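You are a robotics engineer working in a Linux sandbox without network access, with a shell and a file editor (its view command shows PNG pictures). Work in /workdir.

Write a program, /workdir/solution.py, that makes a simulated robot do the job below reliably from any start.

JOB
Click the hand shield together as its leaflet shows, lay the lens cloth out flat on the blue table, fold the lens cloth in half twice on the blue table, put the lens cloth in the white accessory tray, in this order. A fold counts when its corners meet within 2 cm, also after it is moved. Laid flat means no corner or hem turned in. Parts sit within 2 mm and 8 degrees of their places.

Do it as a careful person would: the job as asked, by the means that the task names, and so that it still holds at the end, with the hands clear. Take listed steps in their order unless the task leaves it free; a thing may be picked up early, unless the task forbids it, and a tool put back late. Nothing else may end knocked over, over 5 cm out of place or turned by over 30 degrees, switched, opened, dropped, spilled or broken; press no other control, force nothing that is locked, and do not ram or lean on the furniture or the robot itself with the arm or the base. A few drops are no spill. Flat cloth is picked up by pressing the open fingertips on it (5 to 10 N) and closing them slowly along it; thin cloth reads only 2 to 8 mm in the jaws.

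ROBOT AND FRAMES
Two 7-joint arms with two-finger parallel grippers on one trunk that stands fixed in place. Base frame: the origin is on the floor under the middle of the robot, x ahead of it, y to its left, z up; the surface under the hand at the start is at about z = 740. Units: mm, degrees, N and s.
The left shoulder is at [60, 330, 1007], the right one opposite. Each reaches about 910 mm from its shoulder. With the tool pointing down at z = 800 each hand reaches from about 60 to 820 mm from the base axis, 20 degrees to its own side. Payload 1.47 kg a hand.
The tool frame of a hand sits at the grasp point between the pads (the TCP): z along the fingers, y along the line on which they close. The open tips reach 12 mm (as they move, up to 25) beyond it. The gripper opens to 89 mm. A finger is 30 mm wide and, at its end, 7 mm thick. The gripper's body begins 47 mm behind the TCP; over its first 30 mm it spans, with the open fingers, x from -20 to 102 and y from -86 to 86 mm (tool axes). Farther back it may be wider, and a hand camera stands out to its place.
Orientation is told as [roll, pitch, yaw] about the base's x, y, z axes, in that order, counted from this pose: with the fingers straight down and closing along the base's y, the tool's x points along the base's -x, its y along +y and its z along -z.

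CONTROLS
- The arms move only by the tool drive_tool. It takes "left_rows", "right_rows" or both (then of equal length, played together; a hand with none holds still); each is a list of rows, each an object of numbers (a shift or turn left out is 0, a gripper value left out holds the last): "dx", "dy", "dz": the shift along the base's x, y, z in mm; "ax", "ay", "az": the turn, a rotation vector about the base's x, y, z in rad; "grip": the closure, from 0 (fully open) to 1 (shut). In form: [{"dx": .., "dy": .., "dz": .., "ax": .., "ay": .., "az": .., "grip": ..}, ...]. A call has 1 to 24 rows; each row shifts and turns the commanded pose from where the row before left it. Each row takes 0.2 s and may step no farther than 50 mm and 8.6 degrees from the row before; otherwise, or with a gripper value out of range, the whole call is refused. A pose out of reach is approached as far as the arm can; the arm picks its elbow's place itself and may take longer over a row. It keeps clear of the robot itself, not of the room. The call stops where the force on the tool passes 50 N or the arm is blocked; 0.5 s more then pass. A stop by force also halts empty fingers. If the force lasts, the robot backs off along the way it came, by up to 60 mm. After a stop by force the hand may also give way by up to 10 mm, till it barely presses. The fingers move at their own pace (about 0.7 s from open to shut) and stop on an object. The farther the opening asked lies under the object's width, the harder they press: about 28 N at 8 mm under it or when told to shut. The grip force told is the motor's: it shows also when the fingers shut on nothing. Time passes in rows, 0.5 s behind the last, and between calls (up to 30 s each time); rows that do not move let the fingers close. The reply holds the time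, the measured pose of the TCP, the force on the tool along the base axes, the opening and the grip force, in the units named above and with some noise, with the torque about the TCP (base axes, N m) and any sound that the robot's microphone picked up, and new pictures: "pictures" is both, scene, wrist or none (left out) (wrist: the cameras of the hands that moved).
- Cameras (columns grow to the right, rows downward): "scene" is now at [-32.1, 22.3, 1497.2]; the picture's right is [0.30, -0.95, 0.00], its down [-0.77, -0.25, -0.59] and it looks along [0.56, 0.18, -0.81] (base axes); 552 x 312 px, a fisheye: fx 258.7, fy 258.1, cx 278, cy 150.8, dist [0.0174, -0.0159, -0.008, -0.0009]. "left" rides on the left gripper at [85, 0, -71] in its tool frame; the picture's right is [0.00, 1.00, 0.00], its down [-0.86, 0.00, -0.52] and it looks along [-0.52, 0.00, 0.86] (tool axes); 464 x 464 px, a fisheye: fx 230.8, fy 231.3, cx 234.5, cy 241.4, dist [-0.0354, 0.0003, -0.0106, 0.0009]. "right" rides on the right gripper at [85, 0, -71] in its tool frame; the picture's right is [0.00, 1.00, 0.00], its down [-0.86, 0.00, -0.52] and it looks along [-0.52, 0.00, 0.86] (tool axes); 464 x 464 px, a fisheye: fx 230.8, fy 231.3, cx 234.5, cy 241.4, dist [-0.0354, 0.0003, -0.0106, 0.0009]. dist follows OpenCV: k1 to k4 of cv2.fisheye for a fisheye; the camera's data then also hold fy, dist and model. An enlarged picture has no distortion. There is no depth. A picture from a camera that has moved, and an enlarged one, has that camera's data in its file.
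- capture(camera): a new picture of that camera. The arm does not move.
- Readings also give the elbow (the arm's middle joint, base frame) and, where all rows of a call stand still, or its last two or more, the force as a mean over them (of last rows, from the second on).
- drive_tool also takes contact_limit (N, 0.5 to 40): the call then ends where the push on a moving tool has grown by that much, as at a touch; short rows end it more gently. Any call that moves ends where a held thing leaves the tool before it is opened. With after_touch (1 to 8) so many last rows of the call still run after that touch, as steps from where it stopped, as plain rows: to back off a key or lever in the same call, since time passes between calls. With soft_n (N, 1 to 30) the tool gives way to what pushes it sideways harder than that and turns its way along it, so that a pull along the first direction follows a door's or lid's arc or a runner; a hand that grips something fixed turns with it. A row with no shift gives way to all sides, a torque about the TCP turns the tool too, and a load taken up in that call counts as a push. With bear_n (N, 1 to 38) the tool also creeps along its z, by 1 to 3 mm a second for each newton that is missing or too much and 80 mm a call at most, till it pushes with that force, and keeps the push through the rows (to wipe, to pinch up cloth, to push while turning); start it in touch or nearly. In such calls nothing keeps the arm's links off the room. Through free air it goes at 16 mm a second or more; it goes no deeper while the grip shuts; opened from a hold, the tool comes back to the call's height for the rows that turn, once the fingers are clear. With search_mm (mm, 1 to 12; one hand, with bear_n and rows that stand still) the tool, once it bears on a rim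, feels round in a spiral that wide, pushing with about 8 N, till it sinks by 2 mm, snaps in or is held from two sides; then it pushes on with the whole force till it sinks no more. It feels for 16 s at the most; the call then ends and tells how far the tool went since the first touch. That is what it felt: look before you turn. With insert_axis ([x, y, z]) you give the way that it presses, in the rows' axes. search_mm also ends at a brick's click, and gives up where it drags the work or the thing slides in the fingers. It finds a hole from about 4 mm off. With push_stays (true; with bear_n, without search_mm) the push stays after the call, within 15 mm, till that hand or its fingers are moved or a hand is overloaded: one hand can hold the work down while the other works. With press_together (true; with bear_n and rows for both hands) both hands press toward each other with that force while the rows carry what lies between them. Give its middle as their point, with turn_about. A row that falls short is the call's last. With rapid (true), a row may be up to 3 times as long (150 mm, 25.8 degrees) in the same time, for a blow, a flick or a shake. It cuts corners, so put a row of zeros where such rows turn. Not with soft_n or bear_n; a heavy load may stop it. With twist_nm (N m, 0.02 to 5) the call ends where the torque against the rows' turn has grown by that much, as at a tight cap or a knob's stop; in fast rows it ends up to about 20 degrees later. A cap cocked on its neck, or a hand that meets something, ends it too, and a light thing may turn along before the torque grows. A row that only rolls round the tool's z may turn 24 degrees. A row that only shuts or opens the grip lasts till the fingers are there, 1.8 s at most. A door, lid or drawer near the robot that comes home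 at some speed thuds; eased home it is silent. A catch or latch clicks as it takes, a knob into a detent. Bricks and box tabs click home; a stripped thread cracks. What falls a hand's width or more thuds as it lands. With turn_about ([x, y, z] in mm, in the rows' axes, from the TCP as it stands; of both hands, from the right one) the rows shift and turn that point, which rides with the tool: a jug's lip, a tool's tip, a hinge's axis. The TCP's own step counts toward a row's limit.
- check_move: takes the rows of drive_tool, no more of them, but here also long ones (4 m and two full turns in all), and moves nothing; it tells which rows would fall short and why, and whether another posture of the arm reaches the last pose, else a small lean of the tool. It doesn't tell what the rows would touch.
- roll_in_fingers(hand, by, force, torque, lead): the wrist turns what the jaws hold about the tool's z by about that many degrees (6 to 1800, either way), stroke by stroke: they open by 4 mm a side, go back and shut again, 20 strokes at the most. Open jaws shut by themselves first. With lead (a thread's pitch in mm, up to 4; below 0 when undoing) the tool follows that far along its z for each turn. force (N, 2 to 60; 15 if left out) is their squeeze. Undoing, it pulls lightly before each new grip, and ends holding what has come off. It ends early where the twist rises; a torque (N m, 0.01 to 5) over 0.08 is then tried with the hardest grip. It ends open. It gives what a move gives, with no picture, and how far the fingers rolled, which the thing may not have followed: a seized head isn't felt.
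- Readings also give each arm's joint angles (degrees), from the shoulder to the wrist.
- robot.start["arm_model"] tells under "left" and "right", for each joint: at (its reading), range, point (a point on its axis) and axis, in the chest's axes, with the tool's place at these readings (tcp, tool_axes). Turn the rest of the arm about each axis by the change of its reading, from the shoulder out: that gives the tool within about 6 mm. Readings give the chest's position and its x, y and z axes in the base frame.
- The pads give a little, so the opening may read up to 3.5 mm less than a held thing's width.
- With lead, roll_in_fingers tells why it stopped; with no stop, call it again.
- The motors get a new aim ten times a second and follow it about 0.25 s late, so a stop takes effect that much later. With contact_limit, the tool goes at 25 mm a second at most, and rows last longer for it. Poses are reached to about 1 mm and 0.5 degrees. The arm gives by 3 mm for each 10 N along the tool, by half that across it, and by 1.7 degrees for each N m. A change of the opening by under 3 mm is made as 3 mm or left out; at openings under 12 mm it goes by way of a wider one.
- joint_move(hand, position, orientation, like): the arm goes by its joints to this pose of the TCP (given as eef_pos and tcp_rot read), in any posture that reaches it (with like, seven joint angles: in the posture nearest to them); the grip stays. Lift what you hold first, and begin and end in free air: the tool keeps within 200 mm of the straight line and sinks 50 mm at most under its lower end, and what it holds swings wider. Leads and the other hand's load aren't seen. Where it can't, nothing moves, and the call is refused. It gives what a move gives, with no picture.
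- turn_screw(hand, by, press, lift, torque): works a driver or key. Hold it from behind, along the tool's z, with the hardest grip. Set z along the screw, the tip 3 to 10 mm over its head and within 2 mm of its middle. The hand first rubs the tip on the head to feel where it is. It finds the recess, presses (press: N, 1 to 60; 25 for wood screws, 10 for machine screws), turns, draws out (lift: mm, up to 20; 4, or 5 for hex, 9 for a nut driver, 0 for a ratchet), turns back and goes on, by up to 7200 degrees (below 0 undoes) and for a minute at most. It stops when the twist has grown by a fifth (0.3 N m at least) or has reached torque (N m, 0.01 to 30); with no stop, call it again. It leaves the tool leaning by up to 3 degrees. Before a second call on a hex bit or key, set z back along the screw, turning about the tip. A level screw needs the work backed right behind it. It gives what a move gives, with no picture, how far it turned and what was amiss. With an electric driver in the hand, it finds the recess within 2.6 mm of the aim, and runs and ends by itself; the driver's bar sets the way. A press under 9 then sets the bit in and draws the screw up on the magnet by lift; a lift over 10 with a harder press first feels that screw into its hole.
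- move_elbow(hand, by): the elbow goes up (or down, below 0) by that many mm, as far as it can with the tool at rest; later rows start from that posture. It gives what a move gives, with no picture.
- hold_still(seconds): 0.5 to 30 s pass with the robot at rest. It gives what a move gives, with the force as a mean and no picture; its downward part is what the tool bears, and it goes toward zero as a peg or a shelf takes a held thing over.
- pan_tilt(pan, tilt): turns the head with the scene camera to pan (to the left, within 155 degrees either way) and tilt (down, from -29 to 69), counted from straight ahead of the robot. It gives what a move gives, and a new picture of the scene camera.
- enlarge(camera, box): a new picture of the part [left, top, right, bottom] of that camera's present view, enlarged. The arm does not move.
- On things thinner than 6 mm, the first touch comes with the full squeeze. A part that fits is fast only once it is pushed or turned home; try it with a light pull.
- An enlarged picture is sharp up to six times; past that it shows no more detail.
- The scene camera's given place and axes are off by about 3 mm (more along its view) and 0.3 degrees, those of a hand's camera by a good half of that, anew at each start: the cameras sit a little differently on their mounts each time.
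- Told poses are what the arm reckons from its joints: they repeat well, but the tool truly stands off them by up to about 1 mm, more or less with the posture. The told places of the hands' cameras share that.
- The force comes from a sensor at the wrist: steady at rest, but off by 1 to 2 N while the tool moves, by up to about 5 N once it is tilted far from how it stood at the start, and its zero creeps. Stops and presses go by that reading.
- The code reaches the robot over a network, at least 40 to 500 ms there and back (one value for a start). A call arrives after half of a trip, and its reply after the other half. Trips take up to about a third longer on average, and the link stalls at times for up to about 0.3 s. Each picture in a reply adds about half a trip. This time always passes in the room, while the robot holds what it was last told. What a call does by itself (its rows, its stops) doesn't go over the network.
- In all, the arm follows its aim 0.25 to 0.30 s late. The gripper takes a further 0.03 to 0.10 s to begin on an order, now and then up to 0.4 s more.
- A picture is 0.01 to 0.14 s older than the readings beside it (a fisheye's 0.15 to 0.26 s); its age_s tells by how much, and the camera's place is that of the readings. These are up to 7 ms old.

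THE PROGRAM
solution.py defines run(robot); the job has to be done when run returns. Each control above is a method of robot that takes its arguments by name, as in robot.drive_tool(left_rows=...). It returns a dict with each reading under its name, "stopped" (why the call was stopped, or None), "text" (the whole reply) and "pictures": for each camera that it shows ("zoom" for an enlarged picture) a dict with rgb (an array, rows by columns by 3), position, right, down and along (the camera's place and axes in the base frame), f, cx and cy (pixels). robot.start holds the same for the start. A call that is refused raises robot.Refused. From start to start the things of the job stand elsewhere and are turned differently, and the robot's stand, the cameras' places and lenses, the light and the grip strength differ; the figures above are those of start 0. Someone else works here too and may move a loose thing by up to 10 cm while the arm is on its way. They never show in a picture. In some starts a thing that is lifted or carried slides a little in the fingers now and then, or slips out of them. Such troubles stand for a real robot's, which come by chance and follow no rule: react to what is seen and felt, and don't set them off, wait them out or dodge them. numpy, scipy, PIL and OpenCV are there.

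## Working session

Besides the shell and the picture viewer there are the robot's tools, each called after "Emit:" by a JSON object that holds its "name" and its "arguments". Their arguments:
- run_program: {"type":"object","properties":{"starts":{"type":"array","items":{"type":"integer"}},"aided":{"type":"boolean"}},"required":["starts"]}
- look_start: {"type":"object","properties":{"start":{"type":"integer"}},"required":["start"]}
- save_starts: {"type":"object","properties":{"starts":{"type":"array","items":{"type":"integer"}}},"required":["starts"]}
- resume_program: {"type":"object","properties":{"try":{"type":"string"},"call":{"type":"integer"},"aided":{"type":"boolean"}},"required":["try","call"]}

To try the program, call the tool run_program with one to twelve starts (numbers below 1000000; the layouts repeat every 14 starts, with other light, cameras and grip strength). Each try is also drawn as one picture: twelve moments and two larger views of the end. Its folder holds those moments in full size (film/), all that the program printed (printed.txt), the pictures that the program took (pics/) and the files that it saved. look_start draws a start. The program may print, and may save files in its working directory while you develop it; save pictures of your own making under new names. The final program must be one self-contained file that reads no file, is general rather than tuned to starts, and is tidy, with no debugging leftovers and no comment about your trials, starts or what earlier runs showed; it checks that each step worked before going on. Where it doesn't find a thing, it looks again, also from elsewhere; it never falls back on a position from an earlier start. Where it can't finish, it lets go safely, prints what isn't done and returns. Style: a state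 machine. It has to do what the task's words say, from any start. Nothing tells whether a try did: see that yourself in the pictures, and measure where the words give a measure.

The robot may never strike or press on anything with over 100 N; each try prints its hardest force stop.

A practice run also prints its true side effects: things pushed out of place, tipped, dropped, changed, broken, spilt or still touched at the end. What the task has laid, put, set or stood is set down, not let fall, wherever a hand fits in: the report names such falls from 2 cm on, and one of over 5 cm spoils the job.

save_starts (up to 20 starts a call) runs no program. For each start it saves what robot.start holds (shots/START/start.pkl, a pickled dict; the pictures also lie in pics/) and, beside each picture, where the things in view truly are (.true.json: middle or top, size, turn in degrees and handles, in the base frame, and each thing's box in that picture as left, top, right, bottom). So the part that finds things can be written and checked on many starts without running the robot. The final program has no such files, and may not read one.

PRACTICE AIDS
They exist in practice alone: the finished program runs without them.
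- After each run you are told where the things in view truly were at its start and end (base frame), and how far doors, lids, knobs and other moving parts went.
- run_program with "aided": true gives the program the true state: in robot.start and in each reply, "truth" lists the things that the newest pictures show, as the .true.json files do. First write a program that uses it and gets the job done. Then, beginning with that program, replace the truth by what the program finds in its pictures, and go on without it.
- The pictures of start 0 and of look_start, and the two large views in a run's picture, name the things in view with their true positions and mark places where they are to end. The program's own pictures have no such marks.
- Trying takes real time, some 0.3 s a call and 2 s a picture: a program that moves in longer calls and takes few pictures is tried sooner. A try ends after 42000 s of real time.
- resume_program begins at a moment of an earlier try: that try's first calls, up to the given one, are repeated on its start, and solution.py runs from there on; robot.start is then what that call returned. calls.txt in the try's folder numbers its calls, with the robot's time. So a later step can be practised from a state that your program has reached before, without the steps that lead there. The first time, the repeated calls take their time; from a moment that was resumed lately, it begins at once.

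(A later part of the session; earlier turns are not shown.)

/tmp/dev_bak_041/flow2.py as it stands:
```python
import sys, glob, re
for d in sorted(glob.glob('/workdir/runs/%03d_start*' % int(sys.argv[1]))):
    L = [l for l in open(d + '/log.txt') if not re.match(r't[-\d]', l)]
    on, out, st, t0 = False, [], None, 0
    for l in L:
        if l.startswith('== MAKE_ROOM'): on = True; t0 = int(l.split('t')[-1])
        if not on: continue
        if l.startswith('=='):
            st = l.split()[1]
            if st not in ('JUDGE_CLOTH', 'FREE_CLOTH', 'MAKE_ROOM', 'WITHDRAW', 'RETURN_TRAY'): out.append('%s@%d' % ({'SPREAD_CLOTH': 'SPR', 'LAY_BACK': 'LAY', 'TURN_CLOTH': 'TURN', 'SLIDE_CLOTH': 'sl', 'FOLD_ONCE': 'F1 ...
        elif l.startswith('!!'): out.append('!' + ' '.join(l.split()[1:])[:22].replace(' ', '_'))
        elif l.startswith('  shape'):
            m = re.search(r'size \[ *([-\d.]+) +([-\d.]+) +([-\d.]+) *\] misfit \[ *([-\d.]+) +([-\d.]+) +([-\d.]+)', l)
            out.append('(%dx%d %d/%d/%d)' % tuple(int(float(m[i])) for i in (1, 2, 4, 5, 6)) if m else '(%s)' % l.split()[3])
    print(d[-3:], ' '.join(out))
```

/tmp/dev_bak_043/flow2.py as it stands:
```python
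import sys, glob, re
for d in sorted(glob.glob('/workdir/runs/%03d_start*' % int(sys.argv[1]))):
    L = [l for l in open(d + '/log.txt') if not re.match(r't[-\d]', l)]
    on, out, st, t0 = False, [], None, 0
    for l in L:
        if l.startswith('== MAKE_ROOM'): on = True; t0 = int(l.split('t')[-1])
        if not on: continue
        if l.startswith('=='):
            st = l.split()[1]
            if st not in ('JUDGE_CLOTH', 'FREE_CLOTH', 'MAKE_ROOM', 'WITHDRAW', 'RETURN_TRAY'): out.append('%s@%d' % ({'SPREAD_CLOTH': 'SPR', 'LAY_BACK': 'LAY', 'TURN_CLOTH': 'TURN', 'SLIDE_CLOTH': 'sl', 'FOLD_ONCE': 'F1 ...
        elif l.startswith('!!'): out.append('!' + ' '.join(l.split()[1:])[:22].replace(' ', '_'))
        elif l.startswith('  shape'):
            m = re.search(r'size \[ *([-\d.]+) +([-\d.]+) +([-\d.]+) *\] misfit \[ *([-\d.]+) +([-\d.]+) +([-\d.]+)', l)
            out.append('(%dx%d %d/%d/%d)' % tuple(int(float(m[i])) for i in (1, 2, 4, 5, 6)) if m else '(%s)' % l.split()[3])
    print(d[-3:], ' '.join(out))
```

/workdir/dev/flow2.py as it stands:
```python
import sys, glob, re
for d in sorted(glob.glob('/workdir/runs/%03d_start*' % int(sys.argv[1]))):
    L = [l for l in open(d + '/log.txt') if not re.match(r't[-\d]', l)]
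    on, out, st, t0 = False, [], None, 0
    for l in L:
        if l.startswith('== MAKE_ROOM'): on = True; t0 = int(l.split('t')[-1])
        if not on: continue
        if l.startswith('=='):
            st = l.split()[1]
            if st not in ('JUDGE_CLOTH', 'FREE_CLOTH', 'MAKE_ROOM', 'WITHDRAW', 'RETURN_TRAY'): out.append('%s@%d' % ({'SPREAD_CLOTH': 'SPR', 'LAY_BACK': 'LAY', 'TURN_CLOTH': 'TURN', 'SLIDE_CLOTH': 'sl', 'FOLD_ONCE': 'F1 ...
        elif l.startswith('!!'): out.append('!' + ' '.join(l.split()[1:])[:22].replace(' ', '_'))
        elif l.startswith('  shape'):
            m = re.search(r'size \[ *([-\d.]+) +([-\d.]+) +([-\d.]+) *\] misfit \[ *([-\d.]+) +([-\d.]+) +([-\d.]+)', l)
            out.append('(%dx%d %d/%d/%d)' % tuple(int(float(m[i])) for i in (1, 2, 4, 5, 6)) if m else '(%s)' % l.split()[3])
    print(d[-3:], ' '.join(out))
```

Emit:
{"name": "run_program", "arguments": {"starts": [148,149,150,151,152,153,154,155,156,157,158,159], "aided": true}}

```text
start 148: the program ran to its end; ended at 861 s after 488 calls; force stops 0; side effects: none; picture: runs/044_start148/film.png
truly, at the start (base frame, mm): clear cover glass middle [690.0, -138.0, 759.0], turned -90.0 degrees; dark green filter glass middle [610.0, -138.0, 759.0], turned -90.0 degrees; clear cover glass middle [530.0, -138.0, 759.0], turned -90.0 degrees; yellow glass retainer middle [448.0, -138.0, 756.0], turned -90.0 degrees; black shield grip middle [434.0, 55.0, 771.0], turned 0.0 degrees; lens cloth middle [574.0, 271.0, 760.0], its own corners [[549.0, 383.0, 741.0], [624.0, 298.0, 742.0], [525.0, 169.0, 755.0], [575.0, 186.0, 791.0]], 21% lying open; blue table top [720.0, 340.0, 740.0], turned -90.0 degrees; white accessory tray top [552.0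, 615.0, 744.0], turned -71.0 degrees; short kitting board middle [570.0, -20.0, 749.0], turned -90.0 degrees; hand shield middle [604.0, 58.0, 766.0], turned -90.0 degrees
truly, at the end (base frame, mm): clear cover glass middle [690.0, -138.0, 759.0], turned -90.0 degrees; dark green filter glass middle [610.0, -138.0, 759.0], turned -90.0 degrees; clear cover glass middle [530.0, -138.0, 759.0], turned -90.0 degrees; yellow glass retainer middle [448.0, -138.0, 756.0], turned -90.0 degrees; black shield grip middle [434.0, 55.0, 771.0], turned 0.0 degrees; lens cloth middle [510.0, 283.0, 746.0], its own corners [[391.0, 288.0, 751.0], [355.0, 341.0, 740.0], [587.0, 372.0, 741.0], [629.0, 356.0, 753.0]], 46% lying open; blue table top [720.0, 340.0, 740.0], turned -90.0 degrees; white accessory tray top [552.0, 615.0, 744.0], turned -71.0 degrees; white accessory tray middle [552.0, 615.0, 755.0], turned -71.0 degrees
FOLD_AGAIN: no strip after refold
SPREAD_CLOTH: no corner trails within reach
FOLD_AGAIN: no strip after refold
Not done: put in the clear cover glass; put in the dark green filter glass; put in the clear cover glass; put in the yellow retainer; put in the black grip; lay the lens cloth out flat; fold it in half; fold it in half again; put it in the tray

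start 149: the program ran to its end; ended at 826 s after 379 calls; force stops 0; side effects: none; picture: runs/044_start149/film.png
truly, at the start (base frame, mm): clear cover glass middle [640.0, 12.0, 759.0], turned -90.0 degrees; dark green filter glass middle [560.0, 12.0, 759.0], turned -90.0 degrees; clear cover glass middle [480.0, 12.0, 759.0], turned -90.0 degrees; yellow glass retainer middle [398.0, 12.0, 756.0], turned -90.0 degrees; black shield grip middle [384.0, 205.0, 771.0], turned 0.0 degrees; lens cloth middle [533.0, 503.0, 761.0], its own corners [[516.0, 611.0, 741.0], [579.0, 518.0, 742.0], [475.0, 407.0, 741.0], [559.0, 428.0, 747.0]], 20% lying open; blue table top [670.0, 490.0, 740.0], turned -90.0 degrees; white accessory tray top [500.0, 758.0, 744.0], turned -89.0 degrees; hand shield middle [554.0, 208.0, 766.0], turned -90.0 degrees; short kitting board middle [520.0, 130.0, 749.0], turned -90.0 degrees; shield leaflet middle [845.0, 476.0, 873.0], turned -97.0 degrees
truly, at the end (base frame, mm): clear cover glass middle [640.0, 12.0, 759.0], turned -90.0 degrees; dark green filter glass middle [560.0, 12.0, 759.0], turned -90.0 degrees; clear cover glass middle [480.0, 12.0, 759.0], turned -90.0 degrees; yellow glass retainer middle [398.0, 12.0, 756.0], turned -90.0 degrees; black shield grip middle [384.0, 205.0, 771.0], turned 0.0 degrees; lens cloth middle [574.0, 487.0, 743.0], its own corners [[371.0, 557.0, 747.0], [646.0, 600.0, 753.0], [684.0, 330.0, 765.0], [654.0, 588.0, 744.0]], 50% lying open; blue table top [670.0, 490.0, 740.0], turned -90.0 degrees; white accessory tray top [500.0, 759.0, 744.0], turned -89.0 degrees; white accessory tray middle [500.0, 759.0, 755.0], turned -89.0 degrees; hand shield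 middle [554.0, 208.0, 766.0], turned -90.0 degrees
SPREAD_CLOTH: the cloth is still doubled
SPREAD_CLOTH: no corner trails within reach
SPREAD_CLOTH: the cloth is still doubled
SPREAD_CLOTH: the cloth is still doubled
SPREAD_CLOTH: the cloth is still doubled
SPREAD_CLOTH: the cloth is still doubled
SPREAD_CLOTH: more than one corner trails
SPREAD_CLOTH: no corner trails within reach
SPREAD_CLOTH: the fingers have not caught the cloth
Not done: put in the clear cover glass; put in the dark green filter glass; put in the clear cover glass; put in the yellow retainer; put in the black grip; lay the lens cloth out flat; fold it in half; fold it in half again; put it in the tray

start 150: the program ran to its end; ended at 958 s after 556 calls; force stops 0; side effects: none; picture: runs/044_start150/film.png
truly, at the start (base frame, mm): clear cover glass middle [640.0, 12.0, 759.0], turned -90.0 degrees; dark green filter glass middle [560.0, 12.0, 759.0], turned -90.0 degrees; clear cover glass middle [480.0, 12.0, 759.0], turned -90.0 degrees; yellow glass retainer middle [355.0, -69.0, 753.0], turned 83.0 degrees; black shield grip middle [374.0, 258.0, 764.0], turned 21.0 degrees; lens cloth middle [520.0, 543.0, 760.0], its own corners [[517.0, 641.0, 741.0], [579.0, 552.0, 741.0], [447.0, 447.0, 742.0], [474.0, 462.0, 744.0]], 26% lying open; blue table top [670.0, 490.0, 740.0], turned -90.0 degrees; white accessory tray top [512.0, 785.0, 744.0], turned -105.0 degrees; short kitting board middle [520.0, 130.0, 749.0], turned -90.0 degrees; hand shield middle [554.0, 208.0, 766.0], turned -90.0 degrees; shield leaflet middle [803.0, 402.0, 873.0], turned -91.0 degrees
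truly, at the end (base frame, mm): clear cover glass middle [640.0, 12.0, 759.0], turned -90.0 degrees; dark green filter glass middle [560.0, 12.0, 759.0], turned -90.0 degrees; clear cover glass middle [480.0, 12.0, 759.0], turned -90.0 degrees; yellow glass retainer middle [355.0, -69.0, 753.0], turned 83.0 degrees; black shield grip middle [374.0, 258.0, 764.0], turned 21.0 degrees; lens cloth middle [520.0, 462.0, 745.0], its own corners [[631.0, 583.0, 741.0], [599.0, 344.0, 742.0], [406.0, 306.0, 768.0], [377.0, 576.0, 764.0]], 78% lying open; blue table top [670.0, 490.0, 740.0], turned -90.0 degrees; white accessory tray top [512.0, 784.0, 744.0], turned -105.0 degrees; hand shield middle [554.0, 208.0, 766.0], turned -90.0 degrees; white accessory tray middle [512.0, 784.0, 755.0], turned -105.0 degrees
SPREAD_CLOTH: no corner trails within reach
SPREAD_CLOTH: the fingers have not caught the cloth
SPREAD_CLOTH: no corner trails within reach
Not done: put in the clear cover glass; put in the dark green filter glass; put in the clear cover glass; put in the yellow retainer; put in the black grip; lay the lens cloth out flat; fold it in half; fold it in half again; put it in the tray

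start 151: the program ran to its end; ended at 954 s after 472 calls; force stops 0; side effects: none; picture: runs/044_start151/film.png
truly, at the start (base frame, mm): clear cover glass middle [690.0, -188.0, 759.0], turned -90.0 degrees; dark green filter glass middle [610.0, -188.0, 759.0], turned -90.0 degrees; clear cover glass middle [530.0, -188.0, 759.0], turned -90.0 degrees; yellow glass retainer middle [419.0, -261.0, 755.0], turned -126.0 degrees; black shield grip middle [434.0, 5.0, 771.0], turned 0.0 degrees; lens cloth middle [609.0, 289.0, 760.0], its own corners [[601.0, 386.0, 741.0], [653.0, 289.0, 742.0], [552.0, 202.0, 742.0], [566.0, 228.0, 778.0]], 18% lying open; blue table top [720.0, 290.0, 740.0], turned -90.0 degrees; white accessory tray top [596.0, 521.0, 744.0], turned -103.0 degrees; short kitting board middle [570.0, -70.0, 749.0], turned -90.0 degrees; hand shield middle [604.0, 8.0, 766.0], turned -90.0 degrees
truly, at the end (base frame, mm): clear cover glass middle [690.0, -188.0, 759.0], turned -90.0 degrees; dark green filter glass middle [610.0, -188.0, 759.0], turned -90.0 degrees; clear cover glass middle [530.0, -188.0, 759.0], turned -90.0 degrees; yellow glass retainer middle [418.0, -261.0, 755.0], turned -125.0 degrees; black shield grip middle [434.0, 5.0, 771.0], turned 0.0 degrees; lens cloth middle [600.0, 524.0, 751.0], its own corners [[666.0, 473.0, 745.0], [664.0, 434.0, 745.0], [661.0, 428.0, 745.0], [655.0, 480.0, 751.0]], 26% lying open; blue table top [720.0, 290.0, 740.0], turned -90.0 degrees; white accessory tray top [596.0, 522.0, 744.0], turned -103.0 degrees; white accessory tray middle [596.0, 522.0, 755.0], turned -103.0 degrees
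SPREAD_CLOTH: the cloth is still doubled
SPREAD_CLOTH: the cloth is still doubled
LAY_BACK: stopped in row 8 (left hand): the held thing left the tool; the commanded pose is now the measured one
SPREAD_CLOTH: no corner trails within reach
Not done: put in the clear cover glass; put in the dark green filter glass; put in the clear cover glass; put in the yellow retainer; put in the black grip

start 152: the program ran to its end; ended at 984 s after 532 calls; force stops 0; side effects: none; picture: runs/044_start152/film.png
truly, at the start (base frame, mm): clear cover glass middle [690.0, -138.0, 759.0], turned -90.0 degrees; dark green filter glass middle [610.0, -138.0, 759.0], turned -90.0 degrees; clear cover glass middle [530.0, -138.0, 759.0], turned -90.0 degrees; yellow glass retainer middle [420.0, -153.0, 756.0], turned -108.0 degrees; black shield grip middle [434.0, 55.0, 771.0], turned 0.0 degrees; lens cloth middle [629.0, 331.0, 759.0], its own corners [[616.0, 428.0, 741.0], [680.0, 346.0, 741.0], [592.0, 220.0, 741.0], [623.0, 248.0, 761.0]], 20% lying open; blue table top [720.0, 340.0, 740.0], turned -90.0 degrees; white accessory tray top [534.0, 590.0, 744.0], turned -108.0 degrees; hand shield middle [604.0, 58.0, 766.0], turned -90.0 degrees; short kitting board middle [570.0, -20.0, 749.0], turned -90.0 degrees; white accessory tray middle [534.0, 590.0, 755.0], turned -108.0 degrees
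truly, at the end (base frame, mm): dark green filter glass middle [610.0, -138.0, 759.0], turned -90.0 degrees; clear cover glass middle [530.0, -138.0, 759.0], turned -90.0 degrees; yellow glass retainer middle [420.0, -153.0, 756.0], turned -108.0 degrees; black shield grip middle [434.0, 55.0, 771.0], turned 0.0 degrees; lens cloth middle [534.0, 584.0, 748.0], its own corners [[576.0, 492.0, 746.0], [575.0, 494.0, 747.0], [571.0, 497.0, 752.0], [573.0, 493.0, 745.0]], 25% lying open; blue table top [720.0, 340.0, 740.0], turned -90.0 degrees; white accessory tray top [534.0, 591.0, 744.0], turned -108.0 degrees; white accessory tray middle [534.0, 591.0, 755.0], turned -108.0 degrees
FOLD_AGAIN: stopped in row 5 (right hand): the held thing left the tool; the commanded pose is now the measured one
SPREAD_CLOTH: the cloth is still doubled
Not done: put in the clear cover glass; put in the dark green filter glass; put in the clear cover glass; put in the yellow retainer; put in the black grip

start 153: the program ran to its end; ended at 928 s after 479 calls; force stops 0; side effects: none; picture: runs/044_start153/film.png
truly, at the start (base frame, mm): clear cover glass middle [690.0, -138.0, 759.0], turned -90.0 degrees; dark green filter glass middle [610.0, -138.0, 759.0], turned -90.0 degrees; clear cover glass middle [530.0, -138.0, 759.0], turned -90.0 degrees; yellow glass retainer middle [422.0, -146.0, 756.0], turned -136.0 degrees; black shield grip middle [434.0, 55.0, 771.0], turned 0.0 degrees; lens cloth middle [532.0, 305.0, 760.0], its own corners [[493.0, 398.0, 741.0], [575.0, 319.0, 742.0], [505.0, 193.0, 741.0], [496.0, 227.0, 747.0]], 17% lying open; blue table top [720.0, 340.0, 740.0], turned -90.0 degrees; white accessory tray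 top [532.0, 567.0, 744.0], turned -91.0 degrees; short kitting board middle [570.0, -20.0, 749.0], turned -90.0 degrees; hand shield middle [604.0, 58.0, 766.0], turned -90.0 degrees
truly, at the end (base frame, mm): clear cover glass middle [690.0, -138.0, 759.0], turned -90.0 degrees; dark green filter glass middle [610.0, -138.0, 759.0], turned -90.0 degrees; clear cover glass middle [530.0, -138.0, 759.0], turned -90.0 degrees; yellow glass retainer middle [422.0, -146.0, 756.0], turned -136.0 degrees; black shield grip middle [434.0, 55.0, 771.0], turned 0.0 degrees; lens cloth middle [538.0, 338.0, 743.0], its own corners [[390.0, 200.0, 741.0], [396.0, 428.0, 741.0], [680.0, 443.0, 750.0], [678.0, 199.0, 741.0]], 84% lying open; blue table top [720.0, 340.0, 740.0], turned -90.0 degrees; white accessory tray top [532.0, 568.0, 744.0], turned -90.0 degrees; white accessory tray middle [532.0, 568.0, 755.0], turned -90.0 degrees
SPREAD_CLOTH: the cloth is still doubled
SPREAD_CLOTH: no corner trails within reach
Not done: put in the clear cover glass; put in the dark green filter glass; put in the clear cover glass; put in the yellow retainer; put in the black grip; lay the lens cloth out flat; fold it in half; fold it in half again; put it in the tray

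start 154: the program ran to its end; ended at 947 s after 554 calls; force stops 0; side effects: none; picture: runs/044_start154/film.png
truly, at the start (base frame, mm): clear cover glass middle [640.0, 12.0, 759.0], turned -90.0 degrees; dark green filter glass middle [560.0, 12.0, 759.0], turned -90.0 degrees; clear cover glass middle [480.0, 12.0, 759.0], turned -90.0 degrees; yellow glass retainer middle [360.0, -14.0, 756.0], turned 65.0 degrees; black shield grip middle [346.0, 214.0, 762.0], turned 180.0 degrees; lens cloth middle [489.0, 511.0, 760.0], its own corners [[486.0, 614.0, 741.0], [547.0, 531.0, 741.0], [427.0, 400.0, 741.0], [446.0, 423.0, 780.0]], 22% lying open; blue table top [670.0, 490.0, 740.0], turned -90.0 degrees; white accessory tray top [519.0, 743.0, 744.0], turned -71.0 degrees; short kitting board middle [520.0, 130.0, 749.0], turned -90.0 degrees; hand shield middle [554.0, 208.0, 766.0], turned -90.0 degrees; shield leaflet middle [833.0, 427.0, 873.0], turned -97.0 degrees
truly, at the end (base frame, mm): clear cover glass middle [640.0, 12.0, 759.0], turned -90.0 degrees; dark green filter glass middle [560.0, 12.0, 759.0], turned -90.0 degrees; clear cover glass middle [480.0, 12.0, 759.0], turned -90.0 degrees; yellow glass retainer middle [360.0, -14.0, 756.0], turned 65.0 degrees; black shield grip middle [346.0, 214.0, 762.0], turned 180.0 degrees; lens cloth middle [525.0, 754.0, 750.0], its own corners [[625.0, 728.0, 745.0], [617.0, 732.0, 745.0], [617.0, 724.0, 745.0], [617.0, 726.0, 751.0]], 25% lying open; blue table top [670.0, 490.0, 740.0], turned -90.0 degrees; white accessory tray top [517.0, 746.0, 744.0], turned -71.0 degrees; white accessory tray middle [517.0, 746.0, 755.0], turned -71.0 degrees; hand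 shield middle [554.0, 208.0, 766.0], turned -90.0 degrees
SPREAD_CLOTH: the cloth is still doubled
SPREAD_CLOTH: more than one corner trails
SPREAD_CLOTH: more than one corner trails
SPREAD_CLOTH: more than one corner trails
SPREAD_CLOTH: no corner trails within reach
Not done: put in the clear cover glass; put in the dark green filter glass; put in the clear cover glass; put in the yellow retainer; put in the black grip

start 155: the program ran to its end; ended at 899 s after 526 calls; force stops 0; side effects: none; picture: runs/044_start155/film.png
truly, at the start (base frame, mm): clear cover glass middle [690.0, -138.0, 759.0], turned -90.0 degrees; dark green filter glass middle [610.0, -138.0, 759.0], turned -90.0 degrees; clear cover glass middle [530.0, -138.0, 759.0], turned -90.0 degrees; yellow glass retainer middle [432.0, -171.0, 756.0], turned -151.0 degrees; black shield grip middle [434.0, 55.0, 771.0], turned 0.0 degrees; lens cloth middle [617.0, 288.0, 759.0], its own corners [[638.0, 390.0, 741.0], [673.0, 302.0, 743.0], [537.0, 215.0, 741.0], [530.0, 226.0, 741.0]], 24% lying open; blue table top [720.0, 340.0, 740.0], turned -90.0 degrees; white accessory tray top [570.0, 580.0, 744.0], turned -77.0 degrees; hand shield middle [604.0, 58.0, 766.0], turned -90.0 degrees; short kitting board middle [570.0, -20.0, 749.0], turned -90.0 degrees; shield leaflet middle [858.0, 281.0, 873.0], turned -88.0 degrees; white accessory tray middle [570.0, 580.0, 755.0], turned -77.0 degrees
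truly, at the end (base frame, mm): clear cover glass middle [690.0, -138.0, 759.0], turned -90.0 degrees; dark green filter glass middle [610.0, -138.0, 759.0], turned -90.0 degrees; clear cover glass middle [530.0, -138.0, 759.0], turned -90.0 degrees; yellow glass retainer middle [432.0, -171.0, 756.0], turned -151.0 degrees; black shield grip middle [434.0, 55.0, 771.0], turned 0.0 degrees; lens cloth middle [516.0, 296.0, 743.0], its own corners [[656.0, 384.0, 741.0], [651.0, 377.0, 741.0], [360.0, 333.0, 741.0], [370.0, 346.0, 755.0]], 49% lying open; blue table top [720.0, 340.0, 740.0], turned -90.0 degrees; white accessory tray top [570.0, 581.0, 744.0], turned -78.0 degrees; white accessory tray middle [570.0, 581.0, 755.0], turned -78.0 degrees
SPREAD_CLOTH: the cloth is still doubled
SPREAD_CLOTH: the cloth is still doubled
FOLD_AGAIN: no strip after refold
FOLD_ONCE: the halves do not lie on each other
Not done: put in the clear cover glass; put in the dark green filter glass; put in the clear cover glass; put in the yellow retainer; put in the black grip; lay the lens cloth out flat; fold it in half; fold it in half again; put it in the tray

start 156: the program ran to its end; ended at 950 s after 547 calls; force stops 0; side effects: none; picture: runs/044_start156/film.png
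truly, at the start (base frame, mm): clear cover glass middle [640.0, 12.0, 759.0], turned -90.0 degrees; dark green filter glass middle [560.0, 12.0, 759.0], turned -90.0 degrees; clear cover glass middle [480.0, 12.0, 759.0], turned -90.0 degrees; yellow glass retainer middle [383.0, -55.0, 756.0], turned 46.0 degrees; black shield grip middle [384.0, 205.0, 771.0], turned 0.0 degrees; lens cloth middle [461.0, 463.0, 760.0], its own corners [[434.0, 566.0, 741.0], [471.0, 438.0, 741.0], [422.0, 347.0, 741.0], [493.0, 382.0, 770.0]], 21% lying open; blue table top [670.0, 490.0, 740.0], turned -90.0 degrees; white accessory tray top [500.0, 763.0, 744.0], turned -86.0 degrees; short kitting board middle [520.0, 130.0, 749.0], turned -90.0 degrees; hand shield middle [554.0, 208.0, 766.0], turned -90.0 degrees; shield leaflet middle [815.0, 456.0, 873.0], turned -87.0 degrees
truly, at the end (base frame, mm): clear cover glass middle [640.0, 12.0, 759.0], turned -90.0 degrees; dark green filter glass middle [560.0, 12.0, 759.0], turned -90.0 degrees; clear cover glass middle [480.0, 12.0, 759.0], turned -90.0 degrees; yellow glass retainer middle [383.0, -55.0, 756.0], turned 46.0 degrees; black shield grip middle [384.0, 205.0, 771.0], turned 0.0 degrees; lens cloth middle [500.0, 464.0, 745.0], its own corners [[367.0, 323.0, 747.0], [353.0, 600.0, 741.0], [634.0, 594.0, 755.0], [634.0, 338.0, 741.0]], 84% lying open; blue table top [670.0, 490.0, 740.0], turned -90.0 degrees; white accessory tray top [499.0, 764.0, 744.0], turned -86.0 degrees; white accessory tray middle [499.0, 764.0, 755.0], turned -86.0 degrees; hand shield middle [554.0, 208.0, 766.0], turned -90.0 degrees
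SPREAD_CLOTH: the cloth is still doubled
SPREAD_CLOTH: the cloth is still doubled
SPREAD_CLOTH: the cloth is still doubled
SPREAD_CLOTH: more than one corner trails
FOLD_AGAIN: no strip after refold
Not done: put in the clear cover glass; put in the dark green filter glass; put in the clear cover glass; put in the yellow retainer; put in the black grip; lay the lens cloth out flat; fold it in half; fold it in half again; put it in the tray

start 157: the program ran to its end; ended at 944 s after 534 calls; force stops 0; side effects: none; picture: runs/044_start157/film.png
truly, at the start (base frame, mm): clear cover glass middle [640.0, 12.0, 759.0], turned -90.0 degrees; dark green filter glass middle [560.0, 12.0, 759.0], turned -90.0 degrees; clear cover glass middle [480.0, 12.0, 759.0], turned -90.0 degrees; yellow glass retainer middle [374.0, -32.0, 756.0], turned -180.0 degrees; black shield grip middle [384.0, 205.0, 771.0], turned 0.0 degrees; lens cloth middle [537.0, 446.0, 756.0], its own corners [[516.0, 540.0, 741.0], [588.0, 472.0, 741.0], [502.0, 329.0, 750.0], [447.0, 358.0, 741.0]], 27% lying open; blue table top [670.0, 490.0, 740.0], turned -90.0 degrees; white accessory tray top [560.0, 733.0, 744.0], turned -90.0 degrees; hand shield middle [554.0, 208.0, 766.0], turned -90.0 degrees; short kitting board middle [520.0, 130.0, 749.0], turned -90.0 degrees; shield leaflet middle [821.0, 439.0, 873.0], turned -86.0 degrees
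truly, at the end (base frame, mm): clear cover glass middle [640.0, 12.0, 759.0], turned -90.0 degrees; dark green filter glass middle [560.0, 12.0, 759.0], turned -90.0 degrees; clear cover glass middle [480.0, 12.0, 759.0], turned -90.0 degrees; yellow glass retainer middle [374.0, -32.0, 756.0], turned -180.0 degrees; black shield grip middle [384.0, 205.0, 771.0], turned 0.0 degrees; lens cloth middle [505.0, 456.0, 744.0], its own corners [[624.0, 585.0, 741.0], [637.0, 333.0, 741.0], [424.0, 340.0, 741.0], [384.0, 567.0, 757.0]], 70% lying open; blue table top [670.0, 490.0, 740.0], turned -90.0 degrees; white accessory tray top [558.0, 735.0, 744.0], turned -90.0 degrees; white accessory tray middle [558.0, 735.0, 755.0], turned -90.0 degrees; hand shield middle [554.0, 208.0, 766.0], turned -90.0 degrees
SPREAD_CLOTH: more than one corner trails
SPREAD_CLOTH: no corner trails within reach
Not done: put in the clear cover glass; put in the dark green filter glass; put in the clear cover glass; put in the yellow retainer; put in the black grip; lay the lens cloth out flat; fold it in half; fold it in half again; put it in the tray

start 158: the program ran to its end; ended at 936 s after 552 calls; force stops 0; side effects: none; picture: runs/044_start158/film.png
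truly, at the start (base frame, mm): clear cover glass middle [690.0, -138.0, 759.0], turned -90.0 degrees; dark green filter glass middle [610.0, -138.0, 759.0], turned -90.0 degrees; clear cover glass middle [530.0, -138.0, 759.0], turned -90.0 degrees; yellow glass retainer middle [412.0, -225.0, 753.0], turned 81.0 degrees; black shield grip middle [434.0, 55.0, 771.0], turned 0.0 degrees; lens cloth middle [524.0, 328.0, 759.0], its own corners [[500.0, 421.0, 741.0], [573.0, 345.0, 741.0], [487.0, 219.0, 741.0], [482.0, 248.0, 741.0]], 19% lying open; blue table top [720.0, 340.0, 740.0], turned -90.0 degrees; white accessory tray top [551.0, 582.0, 744.0], turned -72.0 degrees; short kitting board middle [570.0, -20.0, 749.0], turned -90.0 degrees; hand shield middle [604.0, 58.0, 766.0], turned -90.0 degrees
truly, at the end (base frame, mm): clear cover glass middle [690.0, -138.0, 759.0], turned -90.0 degrees; dark green filter glass middle [610.0, -138.0, 759.0], turned -90.0 degrees; clear cover glass middle [530.0, -138.0, 759.0], turned -90.0 degrees; yellow glass retainer middle [412.0, -225.0, 753.0], turned 81.0 degrees; black shield grip middle [434.0, 55.0, 771.0], turned 0.0 degrees; lens cloth middle [490.0, 263.0, 746.0], its own corners [[419.0, 307.0, 741.0], [420.0, 260.0, 750.0], [409.0, 339.0, 741.0], [444.0, 374.0, 744.0]], 30% lying open; blue table top [720.0, 340.0, 740.0], turned -90.0 degrees; white accessory tray top [550.0, 584.0, 744.0], turned -72.0 degrees; white accessory tray middle [550.0, 584.0, 755.0], turned -72.0 degrees
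SPREAD_CLOTH: more than one corner trails
SPREAD_CLOTH: the fingers have not caught the cloth
FOLD_AGAIN: no strip after refold
SPREAD_CLOTH: more than one corner trails
FOLD_AGAIN: no packet
Not done: put in the clear cover glass; put in the dark green filter glass; put in the clear cover glass; put in the yellow retainer; put in the black grip; lay the lens cloth out flat; fold it in half; fold it in half again; put it in the tray

start 159: the program ran to its end; ended at 1092 s after 535 calls; force stops 1, the hardest at 69 N; side effects: none; picture: runs/044_start159/film.png
truly, at the start (base frame, mm): clear cover glass middle [690.0, -138.0, 759.0], turned -90.0 degrees; dark green filter glass middle [610.0, -138.0, 759.0], turned -90.0 degrees; clear cover glass middle [530.0, -138.0, 759.0], turned -90.0 degrees; yellow glass retainer middle [419.0, -192.0, 756.0], turned 33.0 degrees; black shield grip middle [434.0, 55.0, 771.0], turned 0.0 degrees; lens cloth middle [566.0, 354.0, 757.0], its own corners [[563.0, 451.0, 741.0], [623.0, 362.0, 742.0], [509.0, 255.0, 741.0], [557.0, 278.0, 760.0]], 20% lying open; blue table top [720.0, 340.0, 740.0], turned -90.0 degrees; white accessory tray top [503.0, 583.0, 744.0], turned -95.0 degrees; short kitting board middle [570.0, -20.0, 749.0], turned -90.0 degrees; hand shield middle [604.0, 58.0, 766.0], turned -90.0 degrees
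truly, at the end (base frame, mm): clear cover glass middle [690.0, -138.0, 759.0], turned -90.0 degrees; dark green filter glass middle [610.0, -138.0, 759.0], turned -90.0 degrees; clear cover glass middle [530.0, -138.0, 759.0], turned -90.0 degrees; yellow glass retainer middle [419.0, -192.0, 756.0], turned 33.0 degrees; black shield grip middle [434.0, 55.0, 771.0], turned 0.0 degrees; lens cloth middle [518.0, 558.0, 750.0], its own corners [[579.0, 473.0, 753.0], [560.0, 508.0, 748.0], [590.0, 491.0, 756.0], [563.0, 474.0, 752.0]], 25% lying open; blue table top [720.0, 340.0, 740.0], turned -90.0 degrees; white accessory tray top [503.0, 584.0, 744.0], turned -95.0 degrees; white accessory tray middle [503.0, 584.0, 755.0], turned -95.0 degrees
SPREAD_CLOTH: the fingers have not caught the corner
FREE_CLOTH: stopped in row 4 (right hand): the arm was blocked (hand on the other arm); the commanded pose is now the measured one
FREE_CLOTH: stopped in row 5 (right hand): the arm was blocked (hand on the other arm); the commanded pose is now the measured one
FREE_CLOTH: stopped in row 5 (right hand): the arm was blocked (hand on the other arm); the commanded pose is now the measured one
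FREE_CLOTH: stopped in row 5 (right hand): the arm was blocked (hand on the other arm); the commanded pose is now the measured one
FREE_CLOTH: stopped in row 4 (left hand): the force on the tool passed its limit at 69 N (the readings are from after the stop) (hand on the other arm); the commanded pose is now the measured one
SPREAD_CLOTH: the cloth is still doubled
SPREAD_CLOTH: no corner trails within reach
SPREAD_CLOTH: no corner trails within reach
SPREAD_CLOTH: more than one corner trails
Not done: put in the clear cover glass; put in the dark green filter glass; put in the clear cover glass; put in the yellow retainer; put in the black grip
```

```bash
cd /workdir && python3 dev/flow2.py 44 | cut -c1-900
```

```text
Traceback (most recent call last):
  File "/workdir/dev/flow2.py", line 10, in <module>
    if st not in ('JUDGE_CLOTH', 'FREE_CLOTH', 'MAKE_ROOM', 'WITHDRAW', 'RETURN_TRAY'): out.append('%s@%d' % ({'SPREAD_CLOTH': 'SPR', 'LAY_BACK': 'LAY', 'TURN_CLOTH': 'TURN', 'SLIDE_CLOTH': 'sl', 'FOLD_ONCE': 'F1', 'FOLD_AGAIN': 'F2', 'STOW_CLOTH': 'STOW'}[st], int(l.split('t')[-1]) - t0))
                                                                                                              ~~~~~~~~~~~~~~~~~~~~~~~~~~~~~~~~~~~~~~~~~~~~~~~~~~~~~~~~~~~~~~~~~~~~~~~~~~~~~~~~~~~~~~~~~~~~~~~~~~~~~~~~~~~~~~~~~~~~~~~~~~~~~~~~~~~~~~~~~~~~~~~~~~^^^^
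KeyError: 'REFOLD'
```

```bash
cd /workdir && cat > dev/v51.py <<'EOF'
import json,glob,sys,numpy as np
for f in sorted(glob.glob('runs/%03d_*/fold.jsonl'%int(sys.argv[1]))):
    print(f[9:17])
    for l in open(f):
        r=json.loads(l); k=np.array(r['k']); d=lambda i,j:np.linalg.norm(k[i]-k[j]); t=r['tag']
        if t=='flat': continue
        s='  %-8s t%4d p%3d '%(t,r['t'],r['pic'])
        if t in('strip','refolded','dropped','lifted'):
            s+='near %s far %s'%((k[0]-k[2]).round().astype(int),(k[1]-k[3]).round().astype(int))
            if t=='lifted': s+=' %s w %s %s'%(r['how'],r['w'],r['w2'])
            elif r['rect']:
                c=np.array(r['rect']); s+=' %dx%d %s %s top %d'%(np.linalg.norm(c[3]-c[0]),np.linalg.norm(c[1]-c[0]),np.round(r['misfit']).astype(int),r.get('ok',''),r['top'])
        else:
            s+='all %2.0f %s '%(max(d(i,j) for i in range(4) for j in range(4)),str((k-k[1]).round().astype(int).tolist()).replace(' ',''))
            if t in('packet','stowed') and r['rect']:
                c=np.array(r['rect']); s+=' %dx%d %s'%(np.linalg.norm(c[3]-c[0]),np.linalg.norm(c[1]-c[0]),np.round(r['misfit']).astype(int))
            s+=' '+' '.join('%s=%s'%(a,r[a]) for a in('ok','w','tray','scatter','curl','short','force') if a in r)
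        print(s)
EOF
python3 dev/v51.py 44
```

```text
start148
  strip    t 243 p 20 near [2 1 0] far [ 2 -6 16] 298x148 [10  3  3] True top 17
  lifted   t 264 p 22 near [3 2 0] far [-15   4  17] V0 w [1.5, 1.9] [1.5, 1.9]
  dropped  t 278 p 23 near [-5  1  0] far [-12   8  16] 256x151 [11  5  7]  top 23
  refolded t 320 p 26 near [ 77 -50   2] far [-27   6  16] 290x147 [11  5  5] True top 41
  lifted   t 340 p 28 near [ 77 -53   8] far [-29   2  16] V29 w [2.2, 3.3] [2.2, 3.3]
  dropped  t 356 p 29 near [ 78 -53   4] far [-32   2  16] 245x147 [7 4 8]  top 42
  refolded t 393 p 32 near [ 91 -42   1] far [ 7 20 12] 272x143 [4 5 9] False top 46
  strip    t 610 p 48 near [-2 -2  4] far [-11   3  12] 298x148 [12  2  4] True top 15
  lifted   t 636 p 50 near [1 1 3] far [-16  -1  14] V30 w [1.5, 4.1] [1.5, 4.1]
  dropped  t 649 p 51 near [-2 -2  3] far [-16  -2  13] 222x148 [19 15 14]  top 45
  refolded t 692 p 54 near [  3 -20   8] far [-12 -21  14] 287x146 [11  8 11] False top 37
  lifted   t 711 p 56 near [  1 -17   6] far [-11 -17  15] V62 w [3.3, 3.7] [3.0, 3.7]
  dropped  t 725 p 57 near [ -3 -13   5] far [  3 -22  14] 225x149 [16 10 11]  top 32
  refolded t 766 p 60 near [ 12 -22  12] far [ -1 -20  12] 285x148 [12  8  8] False top 24
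  lifted   t 786 p 62 near [  9 -20  10] far [ -7 -19  17] V0 w [2.2, 2.2] [2.2, 2.2]
  dropped  t 801 p 63 near [  7 -20  11] far [ -1 -20  14] 245x150 [10  8  8]  top 23
  refolded t 841 p 66 near [ 36 -53  11] far [ 42 -16  12] 269x156 [18 10 12] False top 38
start151
  strip    t 656 p 48 near [5 7 4] far [ 4  5 10] 298x148 [6 3 4] True top 14
  lifted   t 682 p 50 near [17 13  1] far [ 3  3 10] V62 w [2.7, 10.6] [2.7, 10.6]
  dropped  t 698 p 51 near [19 13  0] far [16  0 12] 256x147 [8 5 9]  top 29
  refolded t 747 p 54 near [ 42 -30   1] far [ 0 -4  9] 292x145 [14 10  6] False top 39
  lifted   t 768 p 56 near [ 40 -32   0] far [  0 -11  12] V0 w [1.9, 3.0] [1.9, 3.0]
  dropped  t 787 p 57 near [ 40 -31   0] far [  9 -13  14] 245x156 [ 8  8 10]  top 35
  refolded t 836 p 60 near [ 38 -43   4] far [ 31 -47   3] 289x160 [16 11 15] False top 29
  lifted   t 861 p 62 near [ 34 -43   3] far [ 30 -44   3] V29 w [3.0, 2.3] [3.0, 2.3]
  hung     t 869 p 62 all 59 [[-35,-8,22],[0,0,0],[-9,40,0],[-7,38,-2]]  w=[3.0, 2.3]
  packet   t 887 p 63 all 54 [[8,-7,5],[0,0,0],[-4,45,0],[-5,40,0]]  147x168 [12  7 10] ok=True
  corner   t 892 p 64 all 54 [[8,-7,5],[0,0,0],[-4,45,0],[-5,40,0]]  tray=False scatter=0.0 curl=0.0 short=[0.0, 0.0]
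  stowed   t 926 p 65 all 53 [[-12,5,6],[0,0,0],[5,-45,0],[7,-39,0]]  145x160 [12  9 10] ok=True
  corner   t 930 p 66 all 53 [[-12,5,6],[0,0,0],[5,-45,0],[7,-39,0]]  tray=True scatter=5.8 curl=0.0 short=[2.4, 5.2]
start152
  strip    t 249 p 19 near [5 6 6] far [2 6 2] 297x147 [4 2 3] True top 13
  lifted   t 271 p 21 near [12  7  6] far [-2  4  8] V0 w [2.0, 3.2] [2.0, 3.2]
  dropped  t 286 p 22 near [ 1 -2  7] far [0 2 2] 262x148 [16 11 11]  top 28
  refolded t 328 p 25 near [ 39 -41   5] far [-10   0   4] 291x143 [12  7 13] False top 32
  lifted   t 345 p 27 near [ 36 -43   3] far [-8 -6  6] V29 w [1.7, 2.0] [1.7, 2.0]
  dropped  t 359 p 28 near [ 31 -47   5] far [-3 -6  5] 268x155 [16 10 11]  top 26
  refolded t 401 p 31 near [ 63 -77   0] far [-26 -11  -1] 286x160 [16 11 10] False top 34
  lifted   t 428 p 33 near [  34 -101    0] far [-18 -19   2] V30 w [2.0, 2.3] [2.0, 2.3]
  dropped  t 442 p 34 near [ 45 -75   0] far [-16 -20   0] 230x152 [21 17 19]  top 37
  strip    t 776 p 60 near [-3 -2  0] far [-10   7   1] 297x145 [10  3  3] True top 19
  lifted   t 799 p 62 near [2 6 0] far [-22  18   0] V62 w [2.3, 8.7] [2.3, 8.7]
  dropped  t 813 p 63 near [1 8 0] far [-22  17   0] 266x148 [15  5  6]  top 29
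  refolded t 856 p 66 near [  3 -22   5] far [ -3 -18  -1] 289x144 [12  8  9] True top 36
  lifted   t 878 p 68 near [ -1 -20   2] far [ -2 -19  -2] V0 w [1.7, 3.2] [1.7, 3.2]
  hung     t 885 p 68 all 21 [[-14,7,3],[0,0,0],[-1,13,-6],[3,13,-8]]  w=[1.7, 3.2]
  packet   t 901 p 69 all 14 [[-5,2,9],[0,0,0],[-7,12,0],[-8,11,0]]  149x150 [ 9  2 11] ok=True
  corner   t 905 p 70 all 14 [[-5,2,9],[0,0,0],[-7,12,0],[-8,11,0]]  tray=False scatter=14.1 curl=0.0 short=[-6.7, 12.3]
  smoothed t 919 p 70 all 14 [[-5,8,7],[0,0,0],[-8,11,1],[-8,10,0]]  force=3.0
  corner   t 922 p 71 all 14 [[-5,8,7],[0,0,0],[-8,11,1],[-8,10,0]]  tray=False scatter=8.2 curl=0.0 short=[-5.8, 5.7]
  stowed   t 961 p 73 all  9 [[-3,2,7],[0,0,0],[2,1,2],[3,0,1]]  146x147 [7 3 4] ok=True
  corner   t 964 p 74 all  9 [[-3,2,7],[0,0,0],[2,1,2],[3,0,1]]  tray=True scatter=10.0 curl=0.0 short=[8.6, -5.1]
start154
  strip    t 819 p 74 near [7 1 8] far [-1 -4 15] 300x147 [8 3 4] True top 21
  lifted   t 844 p 76 near [14  2  2] far [-4 -1 10] V30 w [2.8, 3.5] [2.8, 3.5]
  hung     t 852 p 76 all 30 [[-26,9,10],[0,0,0],[-24,6,-9],[-10,-10,-6]]  w=[2.8, 3.5]
  packet   t 868 p 77 all 21 [[1,5,11],[0,0,0],[-11,4,2],[-6,-11,0]]  153x151 [4 2 3] ok=True
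  corner   t 872 p 78 all 21 [[1,5,11],[0,0,0],[-11,4,2],[-6,-11,0]]  tray=False scatter=15.9 curl=0.0 short=[-15.6, 2.9]
  smoothed t 883 p 78 all 18 [[-6,6,7],[0,0,0],[-11,4,3],[-6,-11,0]]  force=3.0
  corner   t 886 p 79 all 18 [[-6,6,7],[0,0,0],[-11,4,3],[-6,-11,0]]  tray=False scatter=6.6 curl=0.0 short=[-6.6, 0.5]
  stowed   t 922 p 81 all 10 [[1,2,6],[0,0,0],[9,1,0],[3,8,0]]  138x149 [7 3 7] ok=True
  corner   t 925 p 82 all 10 [[1,2,6],[0,0,0],[9,1,0],[3,8,0]]  tray=True scatter=11.4 curl=0.0 short=[11.1, -2.6]
start155
  strip    t 451 p 40 near [4 0 1] far [6 3 0] 296x147 [6 2 5] True top 10
  lifted   t 470 p 42 near [11  3  0] far [5 2 0] V62 w [1.9, 11.2] [1.9, 11.2]
  dropped  t 484 p 43 near [ 0 -1  1] far [6 3 0] 256x144 [10  7  9]  top 30
  refolded t 523 p 46 near [  9 -50   7] far [-2  1  1] 288x154 [14  9  5] False top 29
  lifted   t 543 p 48 near [  2 -44   4] far [-4  0  1] V0 w [1.2, 3.1] [0.0, 3.1]
  dropped  t 558 p 49 near [  7 -42   4] far [-5  0  1] 254x149 [7 6 8]  top 28
  refolded t 600 p 52 near [ 34 -38   5] far [6 3 0] 276x141 [23 16 11] False top 35
  strip    t 879 p 73 near [10 13 14] far [5 7 0] 294x147 [ 5  4 10] False top 18
start156
  strip    t 487 p 42 near [6 6 5] far [ 0 -1 16] 299x146 [5 2 4] True top 17
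  lifted   t 508 p 44 near [11  7  5] far [-18   4  17] V0 w [3.3, 2.0] [3.3, 2.0]
  dropped  t 521 p 45 near [10  8  6] far [-3  1 13] 256x145 [10  7 10]  top 28
  refolded t 562 p 48 near [ 3 -9  0] far [ -5 -17  15] 292x144 [13  5  3] True top 26
  lifted   t 583 p 50 near [ 3 -9  1] far [ -4 -17  16] V29 w [3.3, 3.3] [3.3, 3.3]
  dropped  t 598 p 51 near [  0 -10   1] far [ -3 -16  16] 266x148 [17  8 13]  top 24
  refolded t 643 p 54 near [ 27 -63  -2] far [-22 -14  12] 284x155 [15  9  9] False top 27
  lifted   t 666 p 56 near [ 15 -65  -3] far [-20 -19  13] V30 w [2.4, 10.3] [2.4, 10.3]
  dropped  t 681 p 57 near [  4 -67  -1] far [-20 -19  13] 235x164 [35 20 21]  top 41
  refolded t 723 p 60 near [ -42 -110   -3] far [-55   0  13] 273x175 [35 28 34] False top 30
start158
  strip    t 312 p 27 near [8 2 0] far [4 5 5] 300x147 [5 3 8] True top 10
  lifted   t 332 p 29 near [18  2  0] far [-11   9   1] V30 w [2.4, 2.8] [2.4, 2.8]
  dropped  t 346 p 30 near [14  2  1] far [-10   9   1] 229x148 [12 10 12]  top 45
  refolded t 388 p 33 near [  3 -74   0] far [-22   1   5] 288x149 [13  8 13] False top 28
  lifted   t 409 p 35 near [ -6 -71   0] far [-19  -6   0] V62 w [2.4, 2.8] [2.4, 2.8]
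  dropped  t 423 p 36 near [-17 -69   1] far [-18  -8   5] 234x165 [27 24 15]  top 44
  refolded t 466 p 39 near [ 28 -91   1] far [-2 -5  3] 272x160 [35 24 13] False top 30
  strip    t 712 p 63 near [-1  1  2] far [0 3 8] 295x146 [6 2 7] True top 11
  lifted   t 728 p 65 near [0 1 1] far [-2  1  7] V0 w [1.6, 2.4] [1.6, 2.4]
  dropped  t 743 p 66 near [ 0 -2  2] far [4 0 7] 267x144 [8 6 5]  top 23
  refolded t 784 p 69 near [ 31 -36  12] far [ 26 -47   4] 291x163 [21 12  9] False top 31
  lifted   t 808 p 71 near [ 29 -40   3] far [ 46 -48   3] V29 w [1.6, 2.0] [1.6, 2.0]
  dropped  t 822 p 72 near [ 29 -40   3] far [ 53 -41   2] 252x149 [28 22 15]  top 39
  refolded t 864 p 75 near [ 41 -88   4] far [ 17 -88   0] 283x164 [12  7 12] False top 41
  lifted   t 891 p 77 near [ 42 -98   6] far [ 55 -66   3] V30 w [1.6, 1.6] [1.6, 1.6]
  hung     t 898 p 77 all 98 [[-25,-46,13],[0,0,0],[-16,32,-1],[-23,50,32]]  w=[1.6, 1.6]
  packet   t 911 p 78 all 117 [[1,-47,9],[0,0,0],[-10,32,0],[25,67,3]]  147x185 [24 10 12] ok=False
start159
  strip    t 800 p 59 near [1 1 1] far [-16 -13   1] 296x147 [5 3 3] True top 17
  lifted   t 827 p 61 near [2 1 1] far [-22  -8   2] V62 w [2.0, 10.5] [2.0, 10.5]
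  dropped  t 843 p 62 near [1 1 1] far [-23 -11   1] 262x148 [13 10  9]  top 28
  refolded t 897 p 65 near [-3 -3  0] far [-19 -26   2] 286x143 [11 10 11] False top 24
  lifted   t 924 p 67 near [-2 -4  1] far [-20 -25   3] V0 w [2.0, 2.4] [2.0, 2.4]
  hung     t 932 p 67 all 29 [[-13,24,-3],[0,0,0],[-10,23,-3],[-12,5,-25]]  w=[2.0, 2.4]
  packet   t 950 p 68 all 32 [[-17,25,9],[0,0,0],[-9,29,7],[-30,8,8]]  148x149 [10  6  7] ok=True
  corner   t 955 p 69 all 32 [[-17,25,9],[0,0,0],[-9,29,7],[-30,8,8]]  tray=False scatter=31.8 curl=1.4 short=[3.5, -2.4]
  smoothed t 963 p 69 all 38 [[-27,26,4],[0,0,0],[-13,29,4],[-33,8,6]]  force=1.5
  corner   t 968 p 70 all 38 [[-27,26,4],[0,0,0],[-13,29,4],[-33,8,6]]  tray=False scatter=15.9 curl=0.0 short=[-3.7, -15.5]
  smoothed t 982 p 70 all 38 [[-27,26,4],[0,0,0],[-13,29,3],[-33,9,6]]  force=1.5
  corner   t 987 p 71 all 38 [[-27,26,4],[0,0,0],[-13,29,3],[-33,9,6]]  tray=False scatter=23.1 curl=0.0 short=[5.0, -6.6]
  stowed   t1025 p 73 all 34 [[19,-26,9],[0,0,0],[6,-31,6],[30,-12,12]]  146x145 [12 10  7] ok=True
  corner   t1029 p 74 all 34 [[19,-26,9],[0,0,0],[6,-31,6],[30,-12,12]]  tray=True scatter=39.7 curl=0.0 short=[5.1, 11.2]
  smoothed t1044 p 74 all 39 [[26,-27,9],[0,0,0],[9,-31,7],[32,-12,10]]  force=1.5
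  corner   t1048 p 75 all 39 [[26,-27,9],[0,0,0],[9,-31,7],[32,-12,10]]  tray=True scatter=18.1 curl=0.0 short=[-13.1, -3.8]
  smoothed t1063 p 75 all 41 [[22,-34,4],[0,0,0],[6,-34,4],[32,-15,7]]  force=1.5
  corner   t1067 p 76 all 41 [[22,-34,4],[0,0,0],[6,-34,4],[32,-15,7]]  tray=True scatter=0.0 curl=0.0 short=[0.0, 0.0]
```

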